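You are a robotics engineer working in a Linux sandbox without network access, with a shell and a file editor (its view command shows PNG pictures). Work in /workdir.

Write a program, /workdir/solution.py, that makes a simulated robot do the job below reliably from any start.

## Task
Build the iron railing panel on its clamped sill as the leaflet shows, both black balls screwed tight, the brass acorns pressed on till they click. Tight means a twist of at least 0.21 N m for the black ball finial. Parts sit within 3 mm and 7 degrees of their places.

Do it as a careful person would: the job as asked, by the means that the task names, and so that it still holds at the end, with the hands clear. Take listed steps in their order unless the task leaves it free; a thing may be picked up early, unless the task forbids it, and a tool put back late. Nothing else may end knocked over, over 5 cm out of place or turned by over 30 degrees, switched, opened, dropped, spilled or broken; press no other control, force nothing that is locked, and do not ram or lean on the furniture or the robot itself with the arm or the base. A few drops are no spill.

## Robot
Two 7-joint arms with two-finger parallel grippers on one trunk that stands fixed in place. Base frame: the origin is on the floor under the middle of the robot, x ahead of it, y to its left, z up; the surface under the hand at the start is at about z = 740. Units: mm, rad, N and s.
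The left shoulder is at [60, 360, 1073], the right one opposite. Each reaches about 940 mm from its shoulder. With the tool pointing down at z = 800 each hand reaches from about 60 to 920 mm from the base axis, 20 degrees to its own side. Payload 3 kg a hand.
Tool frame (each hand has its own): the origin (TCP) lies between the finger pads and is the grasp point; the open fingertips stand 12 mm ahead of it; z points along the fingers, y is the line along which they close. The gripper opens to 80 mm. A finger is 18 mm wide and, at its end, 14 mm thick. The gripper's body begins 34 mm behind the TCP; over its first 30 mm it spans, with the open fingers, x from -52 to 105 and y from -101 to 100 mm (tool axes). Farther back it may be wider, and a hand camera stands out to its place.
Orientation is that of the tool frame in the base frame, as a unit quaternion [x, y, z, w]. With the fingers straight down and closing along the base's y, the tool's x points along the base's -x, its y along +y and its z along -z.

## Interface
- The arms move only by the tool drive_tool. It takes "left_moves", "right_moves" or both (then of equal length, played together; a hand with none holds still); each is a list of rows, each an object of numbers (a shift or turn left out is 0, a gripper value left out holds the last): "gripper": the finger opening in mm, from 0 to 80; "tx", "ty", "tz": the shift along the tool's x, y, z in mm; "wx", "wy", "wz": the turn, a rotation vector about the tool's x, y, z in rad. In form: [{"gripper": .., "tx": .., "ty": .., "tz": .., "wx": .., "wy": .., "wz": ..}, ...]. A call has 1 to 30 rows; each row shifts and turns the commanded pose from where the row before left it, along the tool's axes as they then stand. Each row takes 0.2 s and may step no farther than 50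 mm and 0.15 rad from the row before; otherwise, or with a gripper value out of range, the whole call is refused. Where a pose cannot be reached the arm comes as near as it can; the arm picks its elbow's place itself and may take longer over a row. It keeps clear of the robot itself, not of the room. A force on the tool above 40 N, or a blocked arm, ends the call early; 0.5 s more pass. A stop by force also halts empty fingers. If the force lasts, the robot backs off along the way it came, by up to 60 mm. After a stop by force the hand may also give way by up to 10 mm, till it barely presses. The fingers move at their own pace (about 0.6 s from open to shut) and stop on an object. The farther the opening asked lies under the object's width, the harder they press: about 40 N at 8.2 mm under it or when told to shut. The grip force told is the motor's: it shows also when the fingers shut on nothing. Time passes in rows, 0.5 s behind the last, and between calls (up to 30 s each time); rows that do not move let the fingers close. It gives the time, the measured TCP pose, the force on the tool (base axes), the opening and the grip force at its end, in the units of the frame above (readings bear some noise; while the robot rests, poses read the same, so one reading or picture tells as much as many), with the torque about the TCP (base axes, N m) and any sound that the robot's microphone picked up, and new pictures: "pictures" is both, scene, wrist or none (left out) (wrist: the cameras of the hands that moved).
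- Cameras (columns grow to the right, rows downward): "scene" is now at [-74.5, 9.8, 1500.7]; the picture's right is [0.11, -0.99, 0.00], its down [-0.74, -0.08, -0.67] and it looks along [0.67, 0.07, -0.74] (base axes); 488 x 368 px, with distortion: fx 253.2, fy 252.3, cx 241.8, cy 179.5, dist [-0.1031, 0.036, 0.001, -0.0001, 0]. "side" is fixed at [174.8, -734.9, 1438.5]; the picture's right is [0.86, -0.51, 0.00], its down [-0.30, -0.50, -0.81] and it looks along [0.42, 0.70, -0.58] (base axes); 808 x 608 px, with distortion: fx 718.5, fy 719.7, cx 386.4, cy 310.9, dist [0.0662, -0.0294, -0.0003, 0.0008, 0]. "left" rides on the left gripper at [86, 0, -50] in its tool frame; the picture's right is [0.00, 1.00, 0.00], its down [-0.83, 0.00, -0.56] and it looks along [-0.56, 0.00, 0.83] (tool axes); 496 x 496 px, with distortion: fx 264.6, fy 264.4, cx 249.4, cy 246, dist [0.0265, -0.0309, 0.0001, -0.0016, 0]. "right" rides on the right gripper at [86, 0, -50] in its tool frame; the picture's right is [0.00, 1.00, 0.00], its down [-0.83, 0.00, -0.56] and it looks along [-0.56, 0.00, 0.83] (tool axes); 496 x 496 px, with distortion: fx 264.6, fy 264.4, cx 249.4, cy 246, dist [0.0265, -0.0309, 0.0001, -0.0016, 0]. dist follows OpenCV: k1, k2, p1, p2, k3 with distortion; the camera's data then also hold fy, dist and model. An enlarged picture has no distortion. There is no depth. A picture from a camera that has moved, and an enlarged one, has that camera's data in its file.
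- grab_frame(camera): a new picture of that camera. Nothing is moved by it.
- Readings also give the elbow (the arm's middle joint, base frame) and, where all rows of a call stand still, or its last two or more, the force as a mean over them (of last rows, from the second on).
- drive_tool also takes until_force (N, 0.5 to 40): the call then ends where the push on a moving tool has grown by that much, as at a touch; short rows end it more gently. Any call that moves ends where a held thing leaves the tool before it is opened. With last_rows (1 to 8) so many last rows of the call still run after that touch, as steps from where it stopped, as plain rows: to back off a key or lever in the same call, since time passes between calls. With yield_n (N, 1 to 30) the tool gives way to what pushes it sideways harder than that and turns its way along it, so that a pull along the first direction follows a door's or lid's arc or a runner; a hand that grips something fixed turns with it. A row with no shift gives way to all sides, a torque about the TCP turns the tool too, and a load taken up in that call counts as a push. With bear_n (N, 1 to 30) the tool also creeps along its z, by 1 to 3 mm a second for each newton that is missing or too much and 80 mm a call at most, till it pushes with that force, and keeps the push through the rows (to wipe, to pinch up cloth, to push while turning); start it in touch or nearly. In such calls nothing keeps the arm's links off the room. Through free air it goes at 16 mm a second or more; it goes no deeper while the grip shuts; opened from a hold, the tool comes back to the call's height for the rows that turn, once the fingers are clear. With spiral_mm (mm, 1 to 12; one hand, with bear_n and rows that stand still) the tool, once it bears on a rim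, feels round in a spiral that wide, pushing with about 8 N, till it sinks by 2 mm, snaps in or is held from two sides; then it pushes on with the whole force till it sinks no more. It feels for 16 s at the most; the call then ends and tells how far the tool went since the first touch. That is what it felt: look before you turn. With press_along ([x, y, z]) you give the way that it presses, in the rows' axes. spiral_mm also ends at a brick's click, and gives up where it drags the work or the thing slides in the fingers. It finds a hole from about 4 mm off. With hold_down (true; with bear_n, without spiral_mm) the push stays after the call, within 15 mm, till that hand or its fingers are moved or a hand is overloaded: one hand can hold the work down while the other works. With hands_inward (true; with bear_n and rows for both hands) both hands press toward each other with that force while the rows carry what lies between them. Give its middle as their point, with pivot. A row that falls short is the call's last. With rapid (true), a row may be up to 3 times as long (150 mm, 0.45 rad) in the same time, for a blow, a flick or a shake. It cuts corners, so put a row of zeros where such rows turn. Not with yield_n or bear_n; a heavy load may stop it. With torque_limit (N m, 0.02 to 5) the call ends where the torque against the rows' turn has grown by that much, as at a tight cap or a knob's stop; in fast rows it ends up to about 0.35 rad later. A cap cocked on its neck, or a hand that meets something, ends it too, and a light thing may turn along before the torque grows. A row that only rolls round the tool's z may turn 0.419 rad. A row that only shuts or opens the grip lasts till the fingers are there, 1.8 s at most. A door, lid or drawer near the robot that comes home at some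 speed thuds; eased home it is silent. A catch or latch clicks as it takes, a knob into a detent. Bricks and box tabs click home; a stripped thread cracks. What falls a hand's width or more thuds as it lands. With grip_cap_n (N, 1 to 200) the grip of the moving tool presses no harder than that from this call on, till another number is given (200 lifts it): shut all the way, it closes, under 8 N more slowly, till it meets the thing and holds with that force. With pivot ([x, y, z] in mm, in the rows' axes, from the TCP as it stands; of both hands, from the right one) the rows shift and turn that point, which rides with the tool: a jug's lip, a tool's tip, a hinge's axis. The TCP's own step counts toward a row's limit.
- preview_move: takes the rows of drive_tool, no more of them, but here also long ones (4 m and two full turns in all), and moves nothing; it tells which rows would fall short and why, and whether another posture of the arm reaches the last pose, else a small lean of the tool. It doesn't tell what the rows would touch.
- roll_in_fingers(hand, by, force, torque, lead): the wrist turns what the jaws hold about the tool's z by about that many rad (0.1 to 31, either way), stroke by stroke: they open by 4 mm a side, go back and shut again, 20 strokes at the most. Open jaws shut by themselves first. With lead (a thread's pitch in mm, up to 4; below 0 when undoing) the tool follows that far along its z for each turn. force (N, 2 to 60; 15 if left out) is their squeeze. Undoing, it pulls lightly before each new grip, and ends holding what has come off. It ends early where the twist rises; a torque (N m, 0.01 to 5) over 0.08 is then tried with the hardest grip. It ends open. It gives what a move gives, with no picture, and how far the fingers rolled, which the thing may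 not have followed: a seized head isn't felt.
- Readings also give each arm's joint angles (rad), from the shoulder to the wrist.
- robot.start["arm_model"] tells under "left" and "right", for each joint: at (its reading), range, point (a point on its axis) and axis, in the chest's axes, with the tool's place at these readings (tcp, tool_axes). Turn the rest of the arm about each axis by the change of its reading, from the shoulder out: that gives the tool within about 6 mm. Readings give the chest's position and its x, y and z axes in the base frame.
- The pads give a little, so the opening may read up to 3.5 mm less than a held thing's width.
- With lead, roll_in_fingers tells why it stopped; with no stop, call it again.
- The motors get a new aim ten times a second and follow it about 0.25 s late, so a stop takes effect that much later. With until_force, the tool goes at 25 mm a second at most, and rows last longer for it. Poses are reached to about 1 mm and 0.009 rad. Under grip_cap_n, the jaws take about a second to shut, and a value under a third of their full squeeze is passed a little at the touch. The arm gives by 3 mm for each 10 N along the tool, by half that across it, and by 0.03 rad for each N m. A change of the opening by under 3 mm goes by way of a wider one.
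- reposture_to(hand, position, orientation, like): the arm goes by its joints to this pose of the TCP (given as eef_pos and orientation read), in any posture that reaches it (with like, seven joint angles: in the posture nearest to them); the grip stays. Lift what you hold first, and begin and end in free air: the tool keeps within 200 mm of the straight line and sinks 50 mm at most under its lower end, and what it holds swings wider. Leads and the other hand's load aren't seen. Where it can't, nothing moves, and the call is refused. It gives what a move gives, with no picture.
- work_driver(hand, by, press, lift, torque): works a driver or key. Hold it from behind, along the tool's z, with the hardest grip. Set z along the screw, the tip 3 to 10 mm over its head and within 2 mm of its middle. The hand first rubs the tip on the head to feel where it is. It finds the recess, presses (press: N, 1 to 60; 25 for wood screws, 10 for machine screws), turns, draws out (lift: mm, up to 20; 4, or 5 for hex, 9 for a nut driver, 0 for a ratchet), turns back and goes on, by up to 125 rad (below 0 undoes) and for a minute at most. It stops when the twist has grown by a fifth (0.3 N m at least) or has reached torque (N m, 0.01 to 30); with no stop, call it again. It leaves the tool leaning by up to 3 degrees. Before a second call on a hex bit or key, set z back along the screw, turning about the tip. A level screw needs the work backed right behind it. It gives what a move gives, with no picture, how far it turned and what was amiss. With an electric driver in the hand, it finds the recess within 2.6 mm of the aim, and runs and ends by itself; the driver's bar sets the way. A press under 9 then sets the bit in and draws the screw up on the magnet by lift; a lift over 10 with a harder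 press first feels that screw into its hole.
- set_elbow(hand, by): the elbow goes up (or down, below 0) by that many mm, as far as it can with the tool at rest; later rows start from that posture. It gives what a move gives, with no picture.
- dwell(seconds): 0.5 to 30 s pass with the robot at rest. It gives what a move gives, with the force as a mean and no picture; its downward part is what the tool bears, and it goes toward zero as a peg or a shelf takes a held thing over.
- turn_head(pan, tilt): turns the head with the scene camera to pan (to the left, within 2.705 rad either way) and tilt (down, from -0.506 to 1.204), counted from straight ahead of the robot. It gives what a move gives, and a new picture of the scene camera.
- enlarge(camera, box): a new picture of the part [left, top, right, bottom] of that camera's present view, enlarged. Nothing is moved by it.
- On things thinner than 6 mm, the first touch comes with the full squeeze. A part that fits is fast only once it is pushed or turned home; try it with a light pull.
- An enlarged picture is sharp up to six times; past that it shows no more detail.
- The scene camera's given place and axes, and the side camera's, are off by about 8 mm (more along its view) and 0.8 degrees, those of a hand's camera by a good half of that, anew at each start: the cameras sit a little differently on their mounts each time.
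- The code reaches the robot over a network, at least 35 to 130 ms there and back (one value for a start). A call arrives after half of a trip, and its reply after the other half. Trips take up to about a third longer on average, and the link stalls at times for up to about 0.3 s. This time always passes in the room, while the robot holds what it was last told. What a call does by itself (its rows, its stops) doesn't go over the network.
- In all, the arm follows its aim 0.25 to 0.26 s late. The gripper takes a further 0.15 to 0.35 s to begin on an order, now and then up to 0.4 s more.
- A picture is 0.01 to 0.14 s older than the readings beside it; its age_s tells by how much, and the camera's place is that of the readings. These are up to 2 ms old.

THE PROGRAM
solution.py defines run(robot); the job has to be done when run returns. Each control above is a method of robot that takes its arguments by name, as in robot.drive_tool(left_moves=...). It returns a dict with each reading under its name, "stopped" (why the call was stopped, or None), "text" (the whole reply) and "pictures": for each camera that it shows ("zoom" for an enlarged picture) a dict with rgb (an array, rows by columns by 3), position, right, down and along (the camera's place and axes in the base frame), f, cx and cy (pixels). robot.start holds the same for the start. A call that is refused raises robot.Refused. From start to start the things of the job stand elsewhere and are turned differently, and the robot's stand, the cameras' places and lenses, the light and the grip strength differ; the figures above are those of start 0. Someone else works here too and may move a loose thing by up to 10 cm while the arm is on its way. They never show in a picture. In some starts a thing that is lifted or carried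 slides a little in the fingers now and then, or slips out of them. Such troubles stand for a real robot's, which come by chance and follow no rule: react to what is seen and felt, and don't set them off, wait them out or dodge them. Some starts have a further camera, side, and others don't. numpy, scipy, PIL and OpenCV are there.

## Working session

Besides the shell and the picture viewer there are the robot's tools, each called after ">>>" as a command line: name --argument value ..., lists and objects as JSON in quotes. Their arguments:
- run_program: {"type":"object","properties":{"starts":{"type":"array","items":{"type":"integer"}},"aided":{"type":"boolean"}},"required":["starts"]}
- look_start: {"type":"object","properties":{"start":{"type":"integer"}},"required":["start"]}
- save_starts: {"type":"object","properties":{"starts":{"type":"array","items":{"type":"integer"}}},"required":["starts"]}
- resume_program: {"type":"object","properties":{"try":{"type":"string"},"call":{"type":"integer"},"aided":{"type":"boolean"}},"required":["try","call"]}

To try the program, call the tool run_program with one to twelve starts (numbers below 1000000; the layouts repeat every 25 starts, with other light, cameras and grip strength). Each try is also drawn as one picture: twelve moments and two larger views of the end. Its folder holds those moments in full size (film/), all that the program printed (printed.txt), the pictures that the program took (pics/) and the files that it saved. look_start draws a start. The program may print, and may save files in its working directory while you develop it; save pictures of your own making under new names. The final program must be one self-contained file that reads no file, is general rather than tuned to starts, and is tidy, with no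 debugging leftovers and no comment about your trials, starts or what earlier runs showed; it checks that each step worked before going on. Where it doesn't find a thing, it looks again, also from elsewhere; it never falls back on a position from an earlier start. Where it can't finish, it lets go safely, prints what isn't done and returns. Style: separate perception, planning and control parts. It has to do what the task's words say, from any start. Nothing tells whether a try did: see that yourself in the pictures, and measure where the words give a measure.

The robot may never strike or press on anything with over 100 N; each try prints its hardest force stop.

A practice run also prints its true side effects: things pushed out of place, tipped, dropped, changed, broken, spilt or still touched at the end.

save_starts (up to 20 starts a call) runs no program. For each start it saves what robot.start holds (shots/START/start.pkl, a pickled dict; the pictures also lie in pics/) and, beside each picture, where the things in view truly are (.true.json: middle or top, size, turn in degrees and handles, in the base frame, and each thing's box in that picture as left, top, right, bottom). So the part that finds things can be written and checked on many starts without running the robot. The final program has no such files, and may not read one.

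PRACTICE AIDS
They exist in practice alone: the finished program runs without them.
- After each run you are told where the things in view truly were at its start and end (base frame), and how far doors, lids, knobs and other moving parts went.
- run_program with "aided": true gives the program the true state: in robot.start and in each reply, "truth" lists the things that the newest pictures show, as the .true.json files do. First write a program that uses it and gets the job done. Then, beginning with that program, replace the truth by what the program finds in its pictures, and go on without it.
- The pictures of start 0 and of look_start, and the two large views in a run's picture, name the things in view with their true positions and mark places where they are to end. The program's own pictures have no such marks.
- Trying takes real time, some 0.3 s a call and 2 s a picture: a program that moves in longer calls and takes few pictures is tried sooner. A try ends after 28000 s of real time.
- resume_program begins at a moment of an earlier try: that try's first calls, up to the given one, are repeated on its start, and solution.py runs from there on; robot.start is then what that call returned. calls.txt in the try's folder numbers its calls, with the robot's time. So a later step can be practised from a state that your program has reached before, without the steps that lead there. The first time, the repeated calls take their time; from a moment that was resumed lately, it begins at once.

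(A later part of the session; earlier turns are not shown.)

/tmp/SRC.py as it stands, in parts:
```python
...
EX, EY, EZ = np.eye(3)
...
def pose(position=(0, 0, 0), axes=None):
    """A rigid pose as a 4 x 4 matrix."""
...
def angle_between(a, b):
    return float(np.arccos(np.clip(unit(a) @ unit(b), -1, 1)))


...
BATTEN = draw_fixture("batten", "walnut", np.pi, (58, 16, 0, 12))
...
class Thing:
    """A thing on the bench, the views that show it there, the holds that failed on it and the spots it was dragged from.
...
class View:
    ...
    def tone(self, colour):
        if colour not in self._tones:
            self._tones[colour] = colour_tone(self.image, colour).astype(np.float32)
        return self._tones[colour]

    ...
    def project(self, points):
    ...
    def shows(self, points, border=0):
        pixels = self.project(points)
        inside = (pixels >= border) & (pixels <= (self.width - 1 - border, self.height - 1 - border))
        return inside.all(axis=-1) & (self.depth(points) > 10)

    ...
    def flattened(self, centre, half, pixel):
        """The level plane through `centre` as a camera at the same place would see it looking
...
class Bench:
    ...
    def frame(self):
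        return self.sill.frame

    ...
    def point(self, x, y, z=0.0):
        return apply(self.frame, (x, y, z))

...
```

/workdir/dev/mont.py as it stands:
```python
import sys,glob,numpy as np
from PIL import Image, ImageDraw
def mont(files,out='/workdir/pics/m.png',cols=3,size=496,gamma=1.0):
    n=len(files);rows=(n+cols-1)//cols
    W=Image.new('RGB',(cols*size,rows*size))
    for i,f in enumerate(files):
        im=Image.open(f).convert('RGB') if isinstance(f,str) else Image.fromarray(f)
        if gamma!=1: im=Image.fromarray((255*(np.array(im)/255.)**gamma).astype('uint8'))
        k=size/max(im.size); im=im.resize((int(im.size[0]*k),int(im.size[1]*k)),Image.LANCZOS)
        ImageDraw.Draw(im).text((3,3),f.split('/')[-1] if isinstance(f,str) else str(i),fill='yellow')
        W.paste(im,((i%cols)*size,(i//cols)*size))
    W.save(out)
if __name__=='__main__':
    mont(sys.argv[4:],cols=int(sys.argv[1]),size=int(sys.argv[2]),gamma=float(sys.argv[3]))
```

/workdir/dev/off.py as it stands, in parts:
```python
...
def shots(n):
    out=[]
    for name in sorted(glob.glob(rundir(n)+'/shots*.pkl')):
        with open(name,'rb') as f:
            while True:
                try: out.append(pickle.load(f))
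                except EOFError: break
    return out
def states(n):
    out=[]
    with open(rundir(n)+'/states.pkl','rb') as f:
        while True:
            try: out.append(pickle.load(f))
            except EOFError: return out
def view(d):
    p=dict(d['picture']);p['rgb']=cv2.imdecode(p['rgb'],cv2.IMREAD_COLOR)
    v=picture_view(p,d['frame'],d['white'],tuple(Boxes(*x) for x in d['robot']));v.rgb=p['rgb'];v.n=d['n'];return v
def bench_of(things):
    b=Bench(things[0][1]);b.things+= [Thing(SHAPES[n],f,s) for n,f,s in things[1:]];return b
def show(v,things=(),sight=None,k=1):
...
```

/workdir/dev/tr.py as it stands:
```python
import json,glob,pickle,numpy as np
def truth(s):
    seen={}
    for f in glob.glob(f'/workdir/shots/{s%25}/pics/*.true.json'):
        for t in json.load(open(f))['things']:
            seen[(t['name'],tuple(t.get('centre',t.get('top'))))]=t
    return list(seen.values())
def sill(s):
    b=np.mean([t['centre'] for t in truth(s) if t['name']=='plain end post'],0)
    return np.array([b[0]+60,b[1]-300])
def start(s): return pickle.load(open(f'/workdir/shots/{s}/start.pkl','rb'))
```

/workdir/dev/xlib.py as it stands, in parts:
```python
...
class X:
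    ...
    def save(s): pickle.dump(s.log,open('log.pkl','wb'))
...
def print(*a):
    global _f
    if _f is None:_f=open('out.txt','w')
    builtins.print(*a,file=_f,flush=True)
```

```bash
cd /workdir; cat src/47_grasps.py; cat dev/off.py; cat dev/chk.py; cat dev/t23.py
```

```text
# ======================================================================
# Planning: grasps and places to put a part
# ======================================================================

PAD_SPOTS = ((0, 3, 0.0), (0, 6.5, 0.1), (0, 8.5, 0.2), (0, 10, 0.4), (4, 8, 0.25), (-4, 8, 0.25), (6, 9, 0.4), (-6, 9, 0.4))
PLAN_MARGIN, LANDING_MARGIN = 1.0, -0.4
PLAYS = (3.5, 7.0)
HOOK_PLAY, RUN_IN = 2.4, 16.0
PIN_WIDTH, POST_WIDTH, FINIAL_WIDTH = 8, 16, 28
FINGERTIP = (6.0, 12.0)
DRAG_LENGTHS, DRAG_HEIGHT = (25, 50, 80, 120, 170, 230), 216
DRAG_LEANS = (0, 0.15, -0.15, 0.3, -0.3, 0.45, -0.45, 0.6, -0.6, 0.8, -0.8)
TOUCH_OFFSETS = {"rail": (0, -50, 50, -105, 105, -160, 160), "bar": (0, -55, 55), "post": (0, -55, 55)}
EASY_STRETCH, ALLEY = 660.0, 280.0
SKEW_COST = 7.0


@dataclass(eq=False)
class Grasp:
    """The tool's pose in a part's frame. A `square` grasp has the pads flat on the part, a `hooked` one has
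    a finger in the part's hollow, and the grasps of a `family` differ only in where on the pads they hold it."""
    hold: np.ndarray
    width: float
    cost: float = 0.0
    square: bool = True
    family: object = None
    hooked: bool = False

    def run_up(self, tool):
        """The pose from which the fingers go in along their own length."""
        return tool @ pose((0, 0, -RUN_IN * self.hooked))


@dataclass(eq=False)
class Berth:
    """A pose to put a part in: on the table, in a socket of the block, or in its seat in the panel."""
    kind: str
    frame: np.ndarray
    cost: float = 0.0
    seat: object = None


def turned_from(berths, frame):
    """Those of the berths in which a part would point another way than in this pose."""
    return [berth for berth in berths if angle_between(berth.frame[:3, 2], frame[:3, 2]) > 0.8]


def grasps_round(site, closing, width, cost, square=True):
    """Grasps that close along this line on the site, coming from all round it."""
    closing = unit(closing)
    first = unit(np.cross(closing, np.cross(closing, EZ if abs(closing[2]) < 0.9 else EX)))
    grasps = []
    for sign, angle in itertools.product((1, -1), np.radians(np.arange(-180, 180, 15))):
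        axes = axes_from(rotation(closing * angle) @ first, sign * closing)
        family = object()
        for x, z, extra in PAD_SPOTS:
            grasps.append(Grasp(pose(np.array(site) - axes @ (x, 0, z), axes), width, cost + extra, square, family))
    return grasps


def hooked_grasps():
    """Grasps of a scroll by its two curls, with one finger inside the heart."""
    grasps = []
    for face, sign in itertools.product((EX, -EX), (1, -1)):
        axes, family = axes_from(face, sign * EZ), object()
        grasps += [Grasp(pose((0, 0, 59.4) - depth * face, axes), 19.5, 1.5 + extra, False, family, True)
                   for depth, extra in ((6.5, 0.0), (8.5, 0.1), (10.5, 0.3), (12.5, 0.8))]
    return grasps


def swept_hand(width, play):
    """The room that the hand needs to shut on, or let go of, a part of this width."""
    return Boxes.joined([finger_boxes(width + 2 * play), finger_boxes(width), PALM.grown(3)])


def lean_of(tool):
    return float(np.arccos(np.clip(-tool[2, 2], -1, 1)))


def level_line(angle):
    return np.array([np.cos(angle), np.sin(angle), 0.0])


def list_grasps(shape):
    if shape is SCROLL:
        sites = [((0, 0, 54.5), EY, 52, 0.0), ((0, 0, 59), EX, 14, 0.2), ((0, 0, 4.5), EY, 16, 0.0), ((0, 0, 4.5), EX, 16, 0.2)]
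        sites += [((0, 0, 4.5), level_line(a), 16 * (abs(np.cos(a)) + abs(np.sin(a))), 1.5, False)
                  for a in np.radians((-60, -30, 30, 60))]
    elif shape in UPRIGHTS:
        top, middle = (14, 16) if shape is BAR else (16, 16)
        sites = [((0, 0, z), line, width, cost) for line in (EX, EY) for z, width, cost in ((124, top, 0), (80, middle, 1))]
    elif shape is RAIL:
        sites = [((0, y, 0), EX, 25, abs(y) / 15) for y in (0, -15, 15, -30, 30)]
        sites += [((0, 0, 0), (np.cos(a), 0, np.sin(a)), 25 * np.cos(a) + 8 * abs(np.sin(a)), 2.0 if abs(a) < 0.3 else SKEW_COST, False)
                  for a in np.radians((-80, -60, -45, -30, -15, -8, 8, 15, 30, 45, 60, 80))]
    elif shape is BALL:
        sites = [((0, 0, 24), level_line(a), FINIAL_WIDTH, 0.0) for a in np.radians((0, 45, 90, 135))]
    else:
        sites = [((0, 0, 20), level_line(a), FINIAL_WIDTH, 0.0) for a in np.radians(np.arange(0, 180, 22.5))]
    if shape in FINIALS:
        sites += [(shape.middle, EZ, 2 * shape.middle[2], 2.5, False)]
        sites += [((0, 0, 23), (0, side, 1), 32, 3.0, False) for side in (-1, 1)]
    return [grasp for site in sites for grasp in grasps_round(*site)] + (hooked_grasps() if shape is SCROLL else [])


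def suits(shape, grasp, berth):
    """Whether a part held so can be worked into the berth."""
    if berth.kind == "table":
        return True
    if shape is BALL:
        return grasp.hold[2, 2] < -0.998 and np.linalg.norm(grasp.hold[:2, 3]) < 1.5
    return grasp.square


@dataclass
class Transfer:
    """How one hand can take a part and put it in a berth; `play` is the fingers' gap to the part."""
    cost: float
    side: str
    grasp: Grasp
    play: float
    taking: Plan
    berth: Berth


class Transfers:
    """Plans how to get a part from where it lies to a berth."""

    def __init__(self, planner, bench):
        self.planner, self.bench = planner, bench
        self.grasps = {shape.name: list_grasps(shape) for shape in (SCROLL, BAR, POST, RAIL, BALL, ACORN)}

    def plays(self, grasps, frames, obstacles, margin):
        """For each grasp at its part's pose the widest play with which the hand is clear, or 0."""
        tools = np.array([frame @ grasp.hold for grasp, frame in zip(grasps, frames)]).reshape(-1, 4, 4)
        widths = np.array([grasp.width for grasp in grasps])
        plays = np.zeros(len(grasps))
        for width in np.unique(widths):
            mine = np.nonzero(widths == width)[0]
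            for play in (HOOK_PLAY,) if grasps[mine[0]].hooked else PLAYS:
                if len(mine):
                    hand = swept_hand(width, play)
                    room = hand.placed(tools[mine]).gaps(obstacles, 3.0).reshape(-1, len(hand)).min(axis=1)
                    mine = mine[room >= margin]
                    plays[mine] = play
        return plays

    def shaft(self, side, shape, frame, grasp, play, obstacles):
        """A plan for going straight down from free air to this grasp on a part posed so, or None."""
        tool = frame @ grasp.hold
        tools = np.array([shifted(tool, EZ * height) for height in range(0, 229, 12)])
        hand, load = swept_hand(grasp.width, play), shape.boxes.placed(inverse(grasp.hold))
        room = self.planner.hand_room(side, tools, obstacles, hand)
        if grasp.hooked:
            room = np.minimum(room, self.planner.hand_room(side, grasp.run_up(tools), obstacles, hand))
        wide = Boxes.joined([hand, finger_boxes(80)])
        free = np.minimum(self.planner.hand_room(side, tools, shape.boxes.placed(frame), wide),
                          self.planner.hand_room(side, tools, obstacles, Boxes.joined([wide, load]))) > TRAVEL_ROOM + 1
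        free[:4] = False
        top = int(free.argmax())
        if not free[top] or room[:top].min() < LANDING_MARGIN:
            return None
        postures = self.planner.postures(side, [tools[top], tool], obstacles)
        return Plan(postures[0][0], postures[0][1], [tools[top], tool], play) if postures else None

    def takes(self, part, frame, obstacles, every=1):
        """(cost, grasp, play) of the grasps with which the hand is clear at the part, of `every` so many."""
        shape = part.shape
        grasps = [grasp for grasp in self.grasps[shape.name][::every] if (frame[2] @ grasp.hold)[2] < -np.cos(0.95)]
        tools = np.array([frame @ grasp.hold for grasp in grasps])
        usable = self.planner.within_reach(tools) & (self.planner.hand_room(None, tools, shape.boxes.placed(frame), PALM) > 3)
        grasps = list(itertools.compress(grasps, usable))
        return [(grasp.cost + 0.5 * lean_of(frame @ grasp.hold) ** 2 + 0.1 * (PLAYS[-1] - play)
                 + sum(np.abs(grasp.hold - hold)[:3, :3].max() < 0.3 for hold in part.failed), grasp, play)
                for grasp, play in zip(grasps, self.plays(grasps, [frame] * len(grasps), obstacles, PLAN_MARGIN)) if play]

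    def landings(self, shape, takes, berths, obstacles, margin=PLAN_MARGIN):
        """(cost, take, berth, play), the best first, of the berths that these takes can put the part in."""
        pairs = [(take[0] + berth.cost + 0.6 * lean ** 2, take, berth) for take in takes for berth in berths
                 if (lean := lean_of(berth.frame @ take[1].hold)) < 1.65 - 0.05 * margin and suits(shape, take[1], berth)]
        pairs = sorted(pairs, key=lambda pair: pair[0])[:1200]
        plays = self.plays([take[1] for _, take, _ in pairs], [berth.frame for _, _, berth in pairs], obstacles, margin)
        return [(*pair, play) for pair, play in zip(pairs, plays) if play]

    def find(self, part, berths, frame=None, ahead=(), skip=()):
        """The best transfer of the part, from its own or another pose, or None.

        The things `ahead` will stand in the way by then, and those to `skip` will not."""
        frame = part.frame if frame is None else frame
        obstacles = Boxes.joined([self.bench.obstacles([part, *skip])] + [thing.boxes() for thing in ahead])
        known, found = {}, []

        def shaft(side, place, grasp, play):
            key = (side, id(place), grasp.family)
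            if key not in known:
                known[key] = (grasp, self.shaft(side, part.shape, place, grasp, play, obstacles))
            return known[key][1] if known[key][0] is grasp else None

        for cost, (_, grasp, play), berth, letting in self.landings(
                part.shape, self.takes(part, frame, obstacles), berths, obstacles):
            if len(known) > 120 or len(found) > 5 or (found and cost + 0.5 > min(each.cost for each in found)):
                break
            for side in SIDES:
                reached = self.planner.limbs[side].chain.within_reach(np.array([frame, berth.frame]) @ grasp.hold).all()
                taking = reached and shaft(side, frame, grasp, play)
                landing = taking and shaft(side, berth.frame, grasp, letting)
                if landing:
                    twist = 0.1 * np.abs(taking.joints - landing.joints).max() ** 2
                    found.append(Transfer(cost + 0.5 * (taking.cost + landing.cost) + twist, side, grasp, play, taking, berth))
        return min(found, key=lambda each: each.cost, default=None)

    def landing(self, side, part, grasp, berths):
        """(plan, berth) for putting down a part that is held so, or None."""
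        obstacles = self.bench.obstacles([part])
        plans = []
        for cost, _, berth, play in self.landings(part.shape, [(0.0, grasp)], berths, obstacles, LANDING_MARGIN)[:30]:
            plan = self.shaft(side, part.shape, berth.frame, grasp, play, obstacles)
            if plan is not None:
                plans.append((cost + plan.cost, plan, berth))
            if len(plans) > 3:
                break
        return min(plans, key=lambda each: each[0])[1:] if plans else None

    def side_grip(self, post):
        """(side, plan) for sliding the fingers round a post of the panel from the side, or None."""
        obstacles, hand = self.bench.obstacles([post]), swept_hand(POST_WIDTH, PLAYS[-1])
        options = []
        for height, line in itertools.product((85, 100, 112), (EX, EY)):
            for grasp in grasps_round((0, 0, height), line, POST_WIDTH, 0.0)[::len(PAD_SPOTS)]:
                tools = np.array([post.frame @ grasp.hold @ pose((0, 0, -back)) for back in range(0, 81, 10)])
                if (0.8 < lean_of(tools[0]) < 1.6 and self.planner.hand_room(None, tools, obstacles, hand).min() > 2
                        and self.planner.hand_room(None, tools[:1], post.boxes(), PALM)[0] > 3):
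                    options.append((lean_of(tools[0]), [tools[-1], tools[0]], None))
        return self.either_hand(options)

    def top_grip(self, finial, turn):
        """(side, plan) for coming down round a finial on the panel and turning it by this angle, or None."""
        tools = [finial.frame @ pose((0, 0, 26), tool_down(k * np.pi / 4)) for k in range(8)]
        return self.either_hand([(0.0, [shifted(tool, EZ * 56), tool, tool @ turned(EZ * turn)], None) for tool in tools], 8)

    def difficulty(self, part, frame, obstacles):
        """How hard it would be to take the part from this pose, once it has sunk onto the table where it can."""
        upright = frame[:3, np.abs(frame[2, :3]).argmax()]
        flat = turned_about(frame, apply(frame, part.shape.middle), np.cross(upright * np.sign(upright[2]), EZ))
        flat = shifted(flat, EZ * (self.bench.level - apply(flat, part.shape.points)[:, 2].min()))
        if part.shape not in FINIALS and part.shape.boxes.placed(flat).gaps(self.bench.thing_boxes([part])).min() > 0:
            frame = flat
        costs = sorted(cost for cost, _, _ in self.takes(part, frame, obstacles, 3))
        return float(np.mean((costs + [SKEW_COST] * 12)[:12]))

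    def drags(self, part):
        """Level shifts, the best first, that draw a part freely to where it is easier to take."""
        bench, others, obstacles = self.bench, self.bench.thing_boxes([part]), self.bench.obstacles([part])
        avoided = Boxes.joined([others, Boxes.spanning([(-30, 30, -170, 170, 0, 200)]).placed(bench.frame)])
        along = part.frame[:3, 1 if part.shape is RAIL else 2]
        heading = np.arctan2(along[1], along[0]) if abs(along[2]) < 0.9 else heading_of(bench.frame)
        least, found = min(part.boxes().gaps(others).min(), 2.0) - 1.0, []
        for way in (level_line(heading + k * np.pi / 12) for k in range(24)):
            for length in range(5, DRAG_LENGTHS[-1] + 1, 5):
                frame = shifted(part.frame, length * way)
                boxes, middle = part.shape.boxes.placed(frame), part.middle + length * way
                if boxes.gaps(others).min() < least or bench.inside(middle) < min(50, bench.inside(part.middle)):
                    break
                if length in DRAG_LENGTHS:
                    ahead, aside, _ = bench.local(middle)
                    remoteness = max(0.0, self.planner.stretch(middle) - EASY_STRETCH) + (ahead > 0) * max(0.0, ALLEY - abs(aside))
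                    returns = sum(max(0.0, 1 - np.linalg.norm(middle - spot) / 50) for spot in part.trail)
                    found.append((self.difficulty(part, frame, obstacles) + length / 150 + remoteness / 60 + 3 * returns
                                  - boxes.gaps(avoided).min() / 80, length * way))
        return [shift for _, shift in sorted(found, key=lambda each: each[0])]

    def touches(self, part, obstacles):
        """(cost, tool pose) of the ways to set the shut fingertips on top of a part."""
        along = part.frame[:3, 1 if part.shape is RAIL else 2]
        centre = apply(part.frame, (0, 0, 54)) if part.shape is SCROLL else part.middle
        touches = []
        for offset in TOUCH_OFFSETS.get(part.shape.name, (0,)):
            spot = centre + offset * along + EZ * 200
            tip = spot - EZ * ray_hits(spot, -EZ[None], part.boxes())[0]
            for heading, lean in itertools.product(np.arange(24) * np.pi / 12, DRAG_LEANS):
                axes = tool_down(heading_of(self.bench.frame) + heading) @ rotation(EY * lean)
                touch = pose(tip, axes) @ pose((-FINGERTIP[0] * np.sign(lean), 0, -FINGERTIP[1]))
                touches.append((abs(lean) + 1.5 * abs(offset) / part.shape.reach, touch))
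        tools = np.array([touch for _, touch in touches])
        return list(itertools.compress(touches, self.planner.within_reach(tools) & self.slides_free(tools, [np.zeros(3)], obstacles)))

    def slides_free(self, touches, shifts, obstacles):
        """Which of these poses of the shut hand stay clear under all the shifts."""
        free = np.ones(len(touches), bool)
        for shift in shifts:
            tools = touches[free] + pose(shift) - np.eye(4)
            free[free] = ((self.planner.hand_room(None, tools, obstacles, finger_boxes(0)) > 1.5)
                          & (self.planner.hand_room(None, tools, obstacles, PALM) > 4))
        return free

    def drag(self, part):
        """(side, plan) for setting the shut fingertips on top of a part and drawing it along, or None."""
        obstacles = self.bench.obstacles([part])
        touches = self.touches(part, obstacles)
        for shift in self.drags(part)[:60] if touches else ():
            heights = np.arange(0, DRAG_HEIGHT + 1, 12)[:, None] * EZ
            way = [*np.linspace(0 * shift, shift, 2 + int(np.linalg.norm(shift) / 12)), *heights, *(shift + heights)]
            free = self.slides_free(np.array([touch for _, touch in touches]), way, obstacles)
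            drag = self.either_hand([(cost, [shifted(touch, EZ * DRAG_HEIGHT), touch, shifted(touch, shift)], None)
                                     for cost, touch in itertools.compress(touches, free)])
            if drag is not None:
                return drag
        return None

    def either_hand(self, options, keep=3):
        plans = [(side, self.planner.choose(side, options, self.bench.obstacles(), keep)) for side in SIDES]
        return min((each for each in plans if each[1] is not None), key=lambda each: each[1].cost, default=None)

    def table_berths(self, part, count=4):
        """Places to lay the part at a few free spots of the table: near it, but away from all else."""
        shape, bench = part.shape, self.bench
        turns = (0.0, np.pi / 2) if shape is RAIL else (0.0,)
        places = np.array([bench.frame @ pose((x, y, 0), rotation(EZ * turn)) for turn in turns
                           for x in np.arange(-165, 241, 25.0) for y in np.arange(-500, 501, 25.0)])
        foot = Boxes.spanning([(0, 0, -155, 155, 0, 30, 14) if shape is RAIL else (0, 0, 0, 0, 0, 30, shape.reach)])
        feet = foot.placed(places)
        panel = Boxes.spanning([(-100, 100, -200, 200, 0, 200)]).placed(bench.frame)
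        room = feet.gaps(Boxes.joined([bench.thing_boxes([part]), panel]))
        battens = bench.of(BATTEN, "fixed")
        if shape is RAIL and len(battens) == 2:
            across = np.all([feet.gaps(batten.boxes()) < -25 for batten in battens], axis=0)
            room[across] = feet.gaps(bench.thing_boxes([part] + battens))[across]
            places[across, 2, 3] += battens[0].shape.points[:, 2].max()
        edge = bench.inside(feet.corners()).min(axis=1)
        cost = (np.maximum(0, 60 - room) / 25 + np.maximum(0, 70 - edge) / 30
                + np.maximum(0, self.planner.stretch(feet.centre) - EASY_STRETCH) / 60
                + np.linalg.norm(feet.centre - part.middle, axis=1) / 300)
        cost[(room < 12) | (edge < 20)] = np.inf
        berths = []
        while len(berths) < count and np.isfinite(cost.min()):
            best = int(cost.argmin())
            headings = (0.0, np.pi) if shape is RAIL else np.arange(12) * np.pi / 6
            berths.append([Berth("table", places[best] @ turned(EZ * heading), cost[best]) for heading in headings])
            cost[np.linalg.norm(feet.centre - feet.centre[best], axis=1) < 90] = np.inf
        return berths
import glob,pickle,sys,time,types
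sys.path.insert(0,'/workdir/dev')
exec(compile('\n\n'.join(open(f).read() for f in sorted(glob.glob('/workdir/src/[0-9]*.py'))),'SRC','exec'),globals())
open('/tmp/SRC.py','w').write('\n\n'.join(open(f).read() for f in sorted(glob.glob('/workdir/src/[0-9]*.py'))))
import tr
from mont import mont
from PIL import Image
np.set_printoptions(precision=2,suppress=True,linewidth=170)
log=print
SHAPES={s.name:s for s in (SCROLL,BAR,POST,RAIL,BALL,ACORN,LEAFLET,RACK,BLOCK,BATTEN,SILL)}
def rundir(n): return glob.glob(f'/workdir/runs/{n:03d}_*')[0] if isinstance(n,int) else '/workdir/runs/%03d_start%d'%n
def shots(n):
    out=[]
    for name in sorted(glob.glob(rundir(n)+'/shots*.pkl')):
        with open(name,'rb') as f:
            while True:
                try: out.append(pickle.load(f))
                except EOFError: break
    return out
def states(n):
    out=[]
    with open(rundir(n)+'/states.pkl','rb') as f:
        while True:
            try: out.append(pickle.load(f))
            except EOFError: return out
def view(d):
    p=dict(d['picture']);p['rgb']=cv2.imdecode(p['rgb'],cv2.IMREAD_COLOR)
    v=picture_view(p,d['frame'],d['white'],tuple(Boxes(*x) for x in d['robot']));v.rgb=p['rgb'];v.n=d['n'];return v
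def bench_of(things):
    b=Bench(things[0][1]);b.things+= [Thing(SHAPES[n],f,s) for n,f,s in things[1:]];return b
def show(v,things=(),sight=None,k=1):
    im=(np.clip(v.image*(.72,.62,.48),0,1)**.75*255).astype('uint8')
    if sight is not None: im[~sight.open]=(im[~sight.open]*.5+(0,0,90)).astype('uint8')
    im=cv2.resize(im,None,fx=k,fy=k,interpolation=cv2.INTER_CUBIC)
    for t in things:
        p,_=outline(v,t.shape,t.frame)
        if len(p):
            for u in (v.project(apply(t.frame,p))+.5)*k-.5:
                if 0<=u[0]<im.shape[1]-1 and 0<=u[1]<im.shape[0]-1: im[int(round(u[1])),int(round(u[0]))]=(0,255,0)
    return im
# usage: chk.py RUN -> short account of each try of the batch
import sys,glob,re,collections
for d in sorted(glob.glob('/workdir/runs/%03d_*'%int(sys.argv[1])),key=lambda d:int(d.split('start')[1])):
    P=open(d+'/printed.txt').read().strip().split('\n');O=open(d+'/out.txt').read()
    c=collections.Counter(l[9:] for l in P if l.startswith('Setback'))
    T=open(d+'/trace.txt').read()
    t=re.findall(r'-- call (\d+) t ([\d.]+)',O)
    print(d.split('start')[1],'(%d)'%(int(d.split('start')[1])%25),[l for l in P if not l.startswith('Setback')][-2:],t[-1:] ,'hook',O.count('width 19.5'),'drag',O.count('\ndrag'),'leant',T.count('leant'),'refused',T.count('REFUSED'),'thud',T.count('thud'),'Traceback',O.count('Traceback'))
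    for k,v in c.items(): print('      ',v,k[:150])
from off import *
from t6 import Fake
def state_job(run,st,call):
    with open(rundir((run,st))+'/states.pkl','rb') as f:
        while True:
            d=pickle.load(f)
            if d['call']==call: break
    r=Fake();r.start=tr.start(st%25);r.start['arm_model']=d['arm_model'];job=Job(r)
    b=job.mover.bench=bench_of(d['things']);job.mover.unseen=Boxes.spanning([]);job.set_up(b)
    for s,k in zip(job.seats,d['seats']): s.part=None if k is None else b.things[k]
    for side,a in job.arms.items():
        aim,k,g,gap=d['arms'][side]
        if 'joints' in d: a.limb.joints,a.limb.tool=d['joints'][side]
        else:
            P=job.mover.planner.postures(side,[aim],Boxes.spanning([]))
            if P: a.limb.joints,a.limb.tool=P[0][1],aim
        if k: a.part=b.things[k];a.grasp=Grasp(g[0],g[1],square=g[2],hooked=len(g)>3 and g[3]);a.note_load();a.part.frame=a.limb.tool@inverse(g[0])
    return job
if __name__=='__main__':
    job=state_job(13,18,533);b=job.bench;arm=job.arms['left'];p=arm.part
    for t in b.things: print(t.shape.name,t.state,b.local(t.middle).round(),end='; ')
    for spots in job.transfers.table_berths(p,10):
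        bs=job.resting_berths(p,spots,True)
        L=job.transfers.landings(p.shape,[(0.,arm.grasp)],bs,b.obstacles([p]))
        print(b.local(spots[0].frame[:3,3]),heading_of(spots[0].frame),spots[0].cost,len(L),job.transfers.landing('left',p,arm.grasp,bs) is not None)
```

```bash
cd /workdir; python3 dev/chk.py 34; for d in runs/034_*; do echo $d; grep -E "^calibration" $d/out.txt; done; cat dev/t45.py; cat dev/t46.py
```

```text
69 (19) ['The panel is built.'] [('894', '1713.3')] hook 0 drag 0 leant 0 refused 0 thud 0 Traceback 0
       1 the scroll cannot be put in as it is held.
       1 the scroll has slipped in the right hand.
79 (4) ['The panel is built.'] [('890', '1727.8')] hook 0 drag 0 leant 0 refused 0 thud 0 Traceback 0
82 (7) ['The panel is built.'] [('869', '1680.1')] hook 0 drag 0 leant 0 refused 0 thud 0 Traceback 0
       1 the fingers did not close on the ball as they should.
86 (11) ['The panel is built.'] [('867', '1696.3')] hook 0 drag 0 leant 0 refused 0 thud 0 Traceback 0
87 (12) ['The panel is built.'] [('871', '1685.6')] hook 0 drag 0 leant 0 refused 1 thud 0 Traceback 0
       2 the fingers did not close on the rail as they should.
93 (18) ['The panel is built.'] [('876', '1673.3')] hook 0 drag 0 leant 0 refused 0 thud 0 Traceback 0
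       1 the rail is no longer where it was.
       1 the scroll is no longer where it was.
99 (24) ['The panel is built.'] [('936', '1754.3')] hook 0 drag 0 leant 0 refused 5 thud 1 Traceback 0
       1 the acorn has slipped in the right hand.
       1 the ball has slipped in the left hand.
       1 the acorn could not be made out in the fingers.
506 (6) ['The panel is built.'] [('818', '1594.1')] hook 0 drag 0 leant 0 refused 0 thud 0 Traceback 0
585 (10) ['The panel is built.'] [('890', '1750.8')] hook 0 drag 1 leant 0 refused 0 thud 0 Traceback 0
590 (15) ['The panel is built.'] [('874', '1693.3')] hook 0 drag 0 leant 0 refused 2 thud 0 Traceback 0
596 (21) ['The panel is built.'] [('918', '1776.8')] hook 1 drag 0 leant 0 refused 3 thud 0 Traceback 0
597 (22) ['Not done: 2 x bar, 2 x post, 1 x rail, 2 x ball, 3 x acorn not fitted.'] [('724', '1037.5')] hook 0 drag 0 leant 0 refused 0 thud 0 Traceback 0
       11 a bar was not found.
runs/034_start506
calibration right (array([-1.79, -3.  ,  2.23]), array([-0.86, -0.01,  0.53]), array([564.89,  19.91, 739.95]), -1.819166733331583, 0.07199184877943215)
calibration left (array([1.08, 1.33, 0.12]), array([ -3.87, -10.23,  -5.32]), array([564.87,  19.83, 740.27]), 0.9214163809401883, 0.13387682259001774)
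runs/034_start585
calibration right (array([-8.08, -2.37, -2.03]), array([ 0.41,  4.93, -4.78]), array([514.9 ,  19.74, 740.53]), 1.938908297557962, 0.08570861556169831)
calibration left (array([-0.25,  1.58,  0.19]), array([ 0.68, -6.25,  0.21]), array([514.91,  19.54, 740.37]), 1.9995511970678312, 0.11721478413734696)
runs/034_start590
calibration right (array([-1.34,  3.17,  0.2 ]), array([ 2.29, -2.6 ,  8.1 ]), array([514.89, -30.07, 739.72]), 2.575234471660145, 0.06683042616414801)
calibration left (array([ 1.62, -1.95, -0.67]), array([-3.4 , -4.63, -1.46]), array([514.92, -30.33, 739.84]), 1.1637292992102068, 0.08639247750645877)
runs/034_start596
calibration right (array([-3.47,  2.27,  5.35]), array([ 8.23,  1.35, -1.1 ]), array([514.8 ,  69.74, 740.62]), 2.8933909078888824, 0.0710492443728882)
calibration left (array([ 0.9 ,  0.9 , -6.38]), array([  0.31,  -0.43, -11.84]), array([514.71,  69.83, 740.02]), 5.057739882602959, 0.06680180075313652)
runs/034_start597
calibration right (array([  0.61,  -2.66, -10.18]), array([ 6.52, -9.59,  2.59]), array([ 464.8 , -130.  ,  741.13]), -2.1438862486554076, 0.1444710365634162)
calibration left (array([ 3.38,  4.92, -7.39]), array([-5.77, -6.03,  6.43]), array([ 465.26, -130.3 ,  739.1 ]), -3.6763371369723314, 0.08581010315328853)
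runs/034_start69
calibration right (array([-2.62,  1.89,  1.69]), array([-2.16,  0.92,  2.37]), array([565.02, -30.26, 739.91]), 1.6219707458085557, 0.11447334116040306)
calibration left (array([-4.16,  1.73,  2.85]), array([14.42,  7.89, -3.76]), array([564.98, -30.52, 739.93]), -0.6370888599137435, 0.06799625054394161)
runs/034_start79
calibration right (array([ 0.42,  2.22, -0.87]), array([  3.86,  -1.83, -14.53]), array([565.11, -80.23, 739.75]), 0.2565550812665095, 0.10788759736197759)
calibration left (array([-2.04,  3.09,  2.76]), array([-0.42,  0.56,  1.46]), array([565.05, -80.34, 739.69]), 0.7491062282989137, 0.1260955549308264)
runs/034_start82
calibration right (array([-0.35,  1.69, -0.49]), array([ 3.14, -8.03, -0.74]), array([564.97, -29.89, 740.76]), -1.0868182913101534, 0.06718419324506428)
calibration left (array([-1.51,  1.46, -0.13]), array([ 1.6 , -2.22, -5.86]), array([565.14, -30.09, 740.07]), -0.5953615921003599, 0.10807002764458204)
runs/034_start86
calibration right (array([ 4.94,  5.68, -9.29]), array([ 1.17, -3.79, -4.86]), array([564.99,  19.97, 740.57]), -2.1240245271220015, 0.09897567837636441)
calibration left (array([5.3 , 2.74, 5.01]), array([-12.54,   1.81,  -7.22]), array([565.09,  19.86, 739.37]), 1.598738369503731, 0.08880350521647339)
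runs/034_start87
calibration right (array([ 0.23, -1.35,  0.5 ]), array([-6.84, -0.13,  1.87]), array([614.72,  69.88, 740.1 ]), -4.7810373603122045, 0.17625964240082206)
calibration left (array([2.56, 2.94, 5.39]), array([-1.62,  4.08,  9.96]), array([614.84,  69.78, 740.12]), -3.3719823338345485, 0.0734900656596291)
runs/034_start93
calibration right (array([ 0.82,  0.7 , -9.5 ]), array([-1.35, -1.63, -3.28]), array([564.75, 119.82, 740.92]), -0.716784959049288, 0.07881692765180087)
calibration left (array([ 0.5 ,  0.86, -7.5 ]), array([-1.69, -6.1 ,  6.93]), array([564.66, 119.47, 739.89]), -2.2319867296263203, 0.09427387723590967)
runs/034_start99
calibration right (array([ 7.69, -0.2 ,  5.13]), array([3.81, 0.99, 5.8 ]), array([514.98, -79.87, 740.51]), 0.6480330870812, 0.08734762763559102)
calibration left (array([-2.92,  1.76, -4.64]), array([ 2.18,  1.13, -5.52]), array([515.16, -80.06, 740.11]), -2.862803966785091, 0.10472023981005316)
from t23 import *
import re
def calib_views(S,side):
    out=[]
    for d in S[:24]:
        if d['name']==side and np.allclose(d['frame'][:3,:3],picture_frame(d['picture'])[:3,:3],atol=1e-6): out.append(d)
    return out
if __name__=='__main__':
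  for key in ((34,597),(34,82),(34,86),(34,590)):
    S=shots(key);O=open(rundir(key)+'/out.txt').read()
    st=states(key)[0];b=bench_of(st['things']);mount=st['mounts']['left'];off=np.mean(states(key)[-1]['offsets']['left'],axis=0)
    print(key,'offset',off,'sd',np.std(states(key)[-1]['offsets']['left'],axis=0),'mount',mount[:3,3],turn_vector(mount[:3,:3])*1e3)
    obs=[]
    for k,m in enumerate(re.finditer(r'inspect (bar|post) \[([\d, ]+)\]',O)):
        for n in eval('['+m.group(2)+']'):
            d=S[n]
            if d['name']!='left': continue
            v=view(d);B=bench_of(d['things'])
            p=min(B.of(SHAPES[m.group(1)],'loose'),key=lambda t:np.linalg.norm(v.project(t.middle)-(248,248)))
            f=fit_outline(p.shape,p.frame,B.sights_of(p,[v]),freedom_of((3,3,0.0),0,v.frame[:3,:3]),4.0)
            sh=f.frame[:3,3]-p.frame[:3,3]
            given=shifted(picture_frame(d['picture']),-off)
            print('   ',k,n,'%.2f'%f.match,'shift cam',v.frame[:3,:3].T@sh,'dist %.0f'%v.depth(p.middle),'head %.1f'%np.arctan2(v.frame[1,2],v.frame[0,2]),'told-tool',(picture_frame(d['picture'])@inverse(CAMERA_MOUNT))[:3,3]-d['tools']['left'][:3,3]-off,turn_vector((picture_frame(d['picture'])@inverse(CAMERA_MOUNT))[:3,:3]@d['tools']['left'][:3,:3].T)*1e3)
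from t45 import *
def bar_resid(key,S,O,mount,off,level):
    R=[]
    for k,m in enumerate(re.finditer(r'inspect (bar) \[([\d, ]+)\]',O)):
        vs=[]
        for n in eval('['+m.group(2)+']'):
            d=S[n]
            if d['name']!='left': continue
            v=view(d);v.frame=shifted(picture_frame(d['picture']),-off)@mount;B=bench_of(d['things']);vs.append(v)
        if not vs: continue
        p=min(B.of(SHAPES[m.group(1)],'loose'),key=lambda t:np.linalg.norm(v.project(t.middle)-(248,248)))
        p.frame=shifted(p.frame,EZ*(level-B.level))
        f=fit_outline(p.shape,p.frame,B.sights_of(p,vs),freedom_of((3,3,0),0),4.0)
        g=fit_outline(p.shape,p.frame,B.sights_of(p,vs),freedom_of((3,3,3),0),4.0)
        R.append((f.match,g.match,g.frame[2,3]-p.frame[2,3]))
    return np.mean(R,axis=0)
for key in [(34,s) for s in (597,82,86,590,99,596,93,585)]:
    S=shots(key);O=open(rundir(key)+'/out.txt').read()
    st=states(key)[0];b=bench_of(st['things']);off=np.mean(states(key)[-1]['offsets']['left'],axis=0)
    C=calib_views(S,'left')
    def cal(D):
        return calibrate([(view(d),shifted(picture_frame(d['picture']),-off)) for d in D],b.frame)
    r=cal(C)
    extra=[]
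    for d in S[17:62]:
        if d['name']=='left':
            v=view(d);h=spot_holes(v,b.frame,4)
            if len(h)>=2 and min(v.depth(hole_centres(b.frame)[k]) for k,_ in h)<200: extra.append(d)
    r2=cal(C+extra)
    print(key,len(C),[int(view(d).depth(b.point(0,0,28))) for d in C],len(extra))
    print('   as run',bar_resid(key,S,O,st['mounts']['left'],off,b.level))
    for q in (r,r2): print('   ',q[0][:3,3],turn_vector(q[0][:3,:3])*1e3,q[1][:3,3],'%.1f'%(heading_of(q[1])*1e3),'%.2f'%q[2],'bars',bar_resid(key,S,O,q[0],off,q[1][2,3]),flush=True)
```

```bash
cd /workdir; for d in runs/034_*; do echo $d; grep -E "^(batten|block|rack|leaflet)" $d/out.txt | tr '\n' ';'; echo; done; grep -n -E "rail|TROUBLE" runs/034_start87/out.txt | head -40
```

```text
runs/034_start506
leaflet [280.81 -95.59   0.  ] 0.11 1.00 0.84;rack [-14.7  334.35   0.  ] -0.02 1.00 0.88;leaflet [280.11 -98.45   0.  ] 0.115 0.17 0.94;rack [-10.06 335.16   0.  ] -0.001 0.51 0.92;block [  20.14 -334.75    0.  ] 0.001 0.61 0.92;batten [-183.84 -101.2     0.  ] 0.005 1.00 0.32;batten [-99.31 112.01   0.  ] -0.001 0.76 0.35;
runs/034_start585
leaflet [308.77 -70.52  -0.  ] 0.09 1.00 0.79;rack [-10.65 334.46   0.  ] -0.00 1.00 0.88;leaflet [310.7  -68.76  -0.  ] 0.078 0.13 0.90;rack [ -9.43 335.06   0.  ] 0.000 0.53 0.92;block [  19.86 -334.79    0.  ] -0.002 0.63 0.96;batten [-151.24 -111.72    0.  ] 0.004 0.71 0.64;batten [-140.64  111.97    0.  ] 0.002 0.75 0.80;
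runs/034_start590
leaflet [318.1   52.06   0.  ] -0.03 1.00 0.93;rack [-10.88 329.06   0.  ] -0.01 1.00 0.89;leaflet [321.08  55.97   0.  ] -0.030 0.09 0.87;rack [ -9.13 334.95   0.  ] -0.001 0.52 0.90;block [  19.57 -334.48    0.  ] -0.002 0.63 0.93;batten [-156.   -111.45    0.  ] 0.003 0.67 0.38;batten [-140.75  112.3     0.  ] 0.004 0.76 0.54;
runs/034_start596
leaflet [270.83 -98.02   0.  ] -0.25 1.00 0.86;rack [-10.05 335.08   0.  ] -0.01 1.00 0.90;leaflet [270.52 -94.15   0.  ] -0.232 0.13 0.83;rack [ -8.1 335.2   0. ] 0.002 0.53 0.85;block [  18.49 -334.98    0.  ] -0.003 0.61 0.95;batten [-193.  -155.7    0. ] 0.004 1.00 0.20;batten [-134.33  124.99    0.  ] -0.003 0.47 0.21;
runs/034_start597
leaflet [275.9   68.22   0.  ] 0.01 1.00 0.97;rack [-12.62 331.49   0.  ] 0.01 1.00 0.85;leaflet [278.36  69.02   0.  ] 0.001 0.12 0.86;rack [-10.59 334.99   0.  ] -0.002 0.50 0.82;block [  21.92 -334.55    0.  ] -0.002 0.64 0.95;batten [-133.31 -111.95    0.  ] -0.001 0.79 0.66;batten [-122.65  112.47    0.  ] -0.006 0.66 0.52;
runs/034_start69
leaflet [284.77   5.86   0.  ] -0.06 1.00 0.90;rack [-14.66 335.13   0.  ] -0.00 1.00 0.89;leaflet [286.69   3.71   0.  ] -0.055 0.11 0.85;rack [ -9.5  335.44   0.  ] 0.004 0.51 0.79;block [  20.16 -334.93    0.  ] -0.002 0.61 0.96;batten [-140.68 -111.79    0.  ] 0.002 1.00 0.89;batten [-138.38  112.37    0.  ] -0.002 1.00 0.86;
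runs/034_start79
leaflet [299.68 -80.43  -0.  ] -0.00 1.00 0.98;rack [-12.6  331.42   0.  ] -0.00 1.00 0.93;leaflet [300.15 -80.85  -0.  ] -0.025 0.12 0.92;rack [ -9.87 335.23   0.  ] 0.001 0.51 0.92;block [  20.18 -334.75    0.  ] -0.002 0.61 0.96;batten [-140.62 -111.54    0.  ] 0.003 1.00 0.92;batten [-132.67  112.42    0.  ] -0.000 0.53 0.44;
runs/034_start82
leaflet [329.9   69.68   0.  ] 0.13 1.00 0.57;rack [-13.25 340.55   0.  ] -0.02 1.00 0.86;leaflet [324.95  62.81   0.  ] 0.133 0.10 0.89;rack [ -9.98 335.04   0.  ] -0.000 0.51 0.91;block [  20.64 -334.77    0.  ] 0.000 0.61 0.97;batten [-138.53 -111.83    0.  ] -0.003 1.00 0.51;batten [-140.37  111.85    0.  ] 0.001 1.00 0.52;
runs/034_start86
leaflet [319.22  91.45   0.  ] 0.14 1.00 0.66;rack [-14.24 337.14   0.  ] -0.01 1.00 0.86;leaflet [313.82  84.97   0.  ] 0.131 0.14 0.88;rack [ -9.94 335.22   0.  ] -0.000 0.52 0.87;block [  20.27 -334.9     0.  ] -0.002 0.58 0.94;batten [-140.58 -111.89    0.  ] 0.001 1.00 0.85;batten [-140.98  112.11    0.  ] 0.002 1.00 0.87;
runs/034_start87
leaflet [276.98  53.74  -0.  ] 0.14 1.00 0.84;rack [-10.7  322.25   0.  ] 0.02 0.95 0.88;leaflet [284.8   57.79  -0.  ] 0.117 0.14 0.89;rack [-11.01 335.21   0.  ] -0.001 0.52 0.84;block [  21.57 -334.93    0.  ] -0.005 0.60 0.89;batten [-138.77 -112.2     0.  ] -0.001 1.00 0.90;batten [-180.45  153.06    0.  ] -0.005 0.87 0.23;
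runs/034_start93
leaflet [314.31  50.09   0.  ] 0.09 1.00 0.81;rack [-12.76 333.14   0.  ] -0.00 1.00 0.87;leaflet [313.33  51.26   0.  ] 0.079 0.12 0.82;rack [-10.54 335.08   0.  ] 0.000 0.52 0.91;block [  21.12 -334.41    0.  ] -0.001 0.61 0.95;batten [-139.88 -111.71    0.  ] 0.003 0.77 0.93;batten [-140.75  112.21    0.  ] 0.002 0.75 0.88;
runs/034_start99
leaflet [319.69 -92.47  -0.  ] -0.06 1.00 0.73;rack [-10.91 336.88   0.  ] -0.02 1.00 0.90;leaflet [316.08 -89.79  -0.  ] -0.057 0.12 0.93;rack [ -9.83 334.89   0.  ] -0.001 0.51 0.90;block [  20.74 -335.02    0.  ] -0.003 0.61 0.97;batten [-139.22 -112.04    0.  ] -0.001 0.76 0.61;batten [-149.94  111.99    0.  ] -0.001 0.71 0.42;
12:  found? rail [-138.02  107.28   14.7 ] 0.58 0.89
109:inspect rail [88, 89, 90] 1.00 0.74 [-138.19  107.04   16.  ] (0.2361675693636481, 0.0004976498459608022)
110:transfer rail [-138.19  107.04   16.  ] -> seat [ -0.   -0.  167.8] left width 25 cost 0.49 leans 0.00 0.00
111:still there rail 91 0.16 0.93 0.6
112:grip rail left short 5.1 gap 39.1 of 25.0 [-0.6  0.2  0.8] lean 0.00
113:TROUBLE the fingers did not close on the rail as they should 475 
115:inspect rail [92, 93, 94] 0.98 0.71 [-137.96  107.12   16.  ] (0.30862432642465437, 0.0019090277164058647)
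117:transfer rail [-137.96  107.12   16.  ] -> seat [ -0.   -0.  167.8] right width 25 cost 0.83 leans 0.00 0.00
118:still there rail 95 0.19 0.91 0.4
119:grip rail right short 5.3 gap 38.7 of 25.0 [-0.1 -0.6  0.4] lean 0.00
120:TROUBLE the fingers did not close on the rail as they should 502 
122:inspect rail [96, 97, 98] 0.99 0.68 [-138.12  107.06   16.  ] (0.12505467665647516, 0.0006595686164535068)
124:transfer rail [-138.12  107.06   16.  ] -> seat [ -0.   -0.  167.8] left width 25 cost 1.39 leans 0.52 0.52
125:still there rail 99 0.47 0.91 0.4
126:grip rail left short 2.0 gap 24.8 of 25.0 [-0.4 -0.4  0.2] lean 0.52
127:held rail [100, 101] 0.34 0.92 slide [-0.23  0.4   0.36] turn [ 1.1  -7.17 -1.9 ]
128:rail before [-0.7  0.4 -4.8] [ 0.   -0.03 -0.04]
129:rail short -0.0 [ 0.1  0.  -3.4] [ 0.01 -0.03 -0.04] [-0.08 -0.37 -0.03]
130:seated? rail [102, 103] 0.53 1.00 [-0.11 -0.53 -1.14] lean 0.000
204:review [149, 150] [('scroll', '0.48 0.98'), ('scroll', '0.56 0.99'), ('scroll', '0.58 0.98'), ('scroll', '0.47 0.96'), ('bar', '0.17 0.83'), ('bar', '0.14 0.87'), ('bar', '0.16 0.91'), ('post', '0.47 1.00'), ('post', '0.47 1.00'), ('rail', '0.40 1.00'), ('ball', '0.32 1.00'), ('ball', '0.32 0.95'), ('acorn', '1.00 0.95'), ('acorn', '1.00 0.95'), ('acorn', '1.00 0.94')]
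```

```bash
cd /workdir; cat > dev/t47.py <<'E'
from off import *
ims=[]
for st in (87,596,506,597):
    S=shots((34,st));b=bench_of(states((34,st))[0]['things'])
    for y in (-112,112):
        P=b.point(-140,y,12)
        c=[d for d in S[:17] if d['name']!='scene' and view(d).shows(P,30)]
        c=sorted(c,key=lambda d:angle_between(P-view(d).eye,-EZ))[:2]
        for d in c:
            v=view(d).flattened(P,75,0.6)
            ims.append(show(v,[Thing(BATTEN,b.frame@pose((-140,y,0)))]))
W=np.vstack([np.hstack(ims[k:k+4]) for k in range(0,16,4)])
Image.fromarray(W).save('/tmp/b.png')
E
python3 dev/t47.py
```

```text
(no output)
```

View /tmp/b.png

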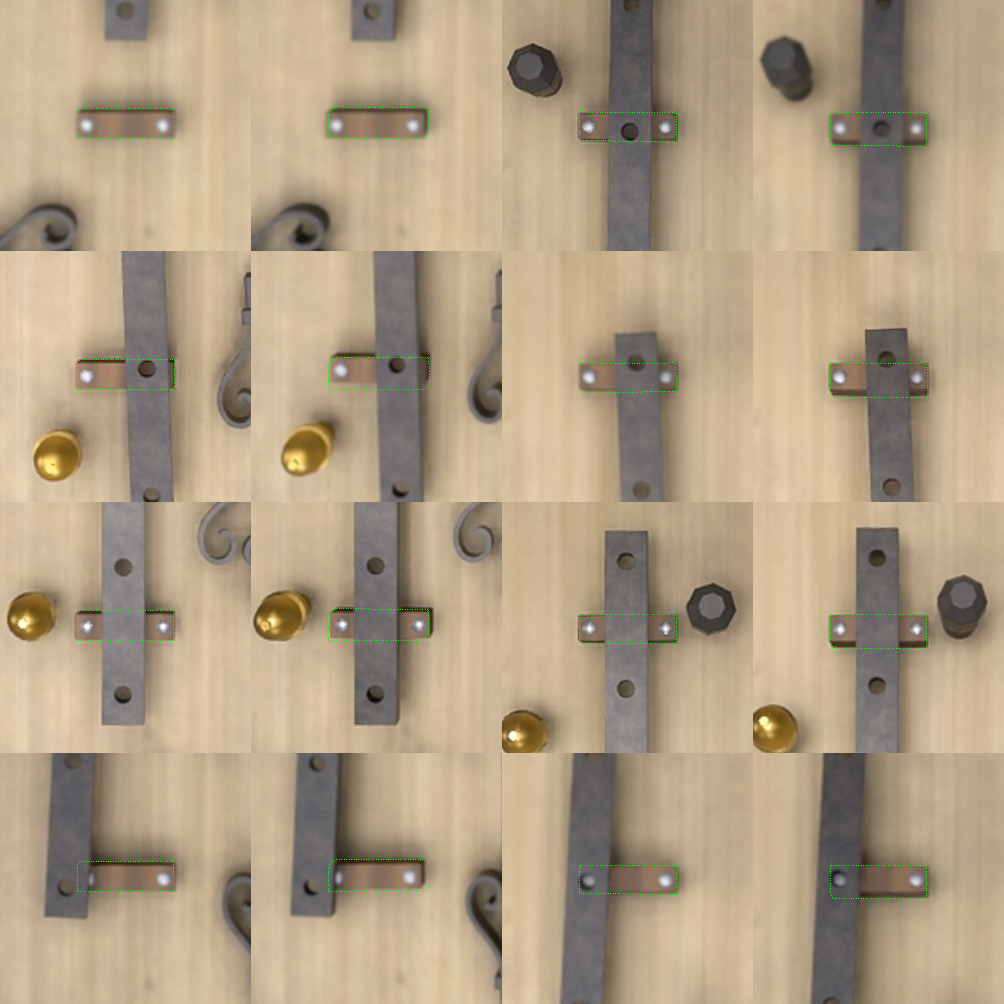

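```bash
cd /workdir; cat > dev/t48.py <<'E'
from off import *
ims=[]
for st in (87,596,506,597,82,590,99,79):
    S=shots((34,st));b=bench_of(states((34,st))[0]['things'])
    row=[]
    for y in (-112,112):
        P=b.point(-140,y,12)
        c=[d for d in S[:17] if d['name']!='scene' and view(d).shows(P,30)]
        d=sorted(c,key=lambda d:angle_between(P-view(d).eye,-EZ))[0]
        v=view(d).flattened(P,45,0.6)
        t=np.clip(v.tone('walnut'),-1,1)
        r,g,bb=np.moveaxis(v.image,-1,0)
        t2=np.clip((g-0.88*r)/0.06,-1,1)
        row+=[show(v),np.dstack([(t*127+128).astype('uint8')]*3),np.dstack([(t2*127+128).astype('uint8')]*3)]
        px=v.project(b.point(-140+16,y,12)).astype(int);print(st,y,v.image[px[1]-6:px[1]+6,px[0]-2:px[0]+2].reshape(-1,3).mean(0),end=' ')
    print()
    ims.append(np.hstack(row))
Image.fromarray(np.vstack(ims)).save('/tmp/b.png')
E
python3 dev/t48.py; grep -n BATTEN src/*.py | cut -c1-170; cat dev/ed.py
```

```text
87 -112 [0.71 0.63 0.61] 87 112 [0.34 0.31 0.32] 
596 -112 [0.37 0.36 0.43] 596 112 [0.41 0.45 0.59] 
506 -112 [0.59 0.52 0.52] 506 112 [0.46 0.41 0.41] 
597 -112 [0.67 0.58 0.56] 597 112 [0.68 0.59 0.57] 
82 -112 [0.65 0.57 0.59] 82 112 [0.47 0.42 0.42] 
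590 -112 [0.54 0.6  0.79] 590 112 [0.41 0.45 0.59] 
99 -112 [0.49 0.48 0.56] 99 112 [0.36 0.35 0.4 ] 
79 -112 [0.73 0.64 0.63] 79 112 [0.61 0.52 0.5 ] 
src/20_drawings.py:172:BATTEN = draw_fixture("batten", "walnut", np.pi, (58, 16, 0, 12))
src/36_bench.py:166:        return RAIL.boxes.placed(frame).gaps(self.thing_boxes([rail] + self.of(BATTEN, "fixed") * int(raised))).min() < 4
src/36_bench.py:173:        for base in (self.level, self.level + BATTEN.points[:, 2].max()):
src/47_grasps.py:324:        battens = bench.of(BATTEN, "fixed")
src/70_setup.py:85:        for shape, spot in ((BLOCK, (20, -335)), (BATTEN, (-140, -110)), (BATTEN, (-140, 110))):
def sub(path,*pairs):
    path='/workdir/src/'+path
    s=open(path).read()
    for a,b in pairs:
        assert a in s,(path,a)
        s=s.replace(a,b)
    open(path,'w').write(s)
def cut(path,a,b,new):
    path='/workdir/src/'+path
    s=open(path).read();i=s.index(a);j=s.index(b,i) if b else len(s)
    open(path,'w').write(s[:i]+new+s[j:])
```

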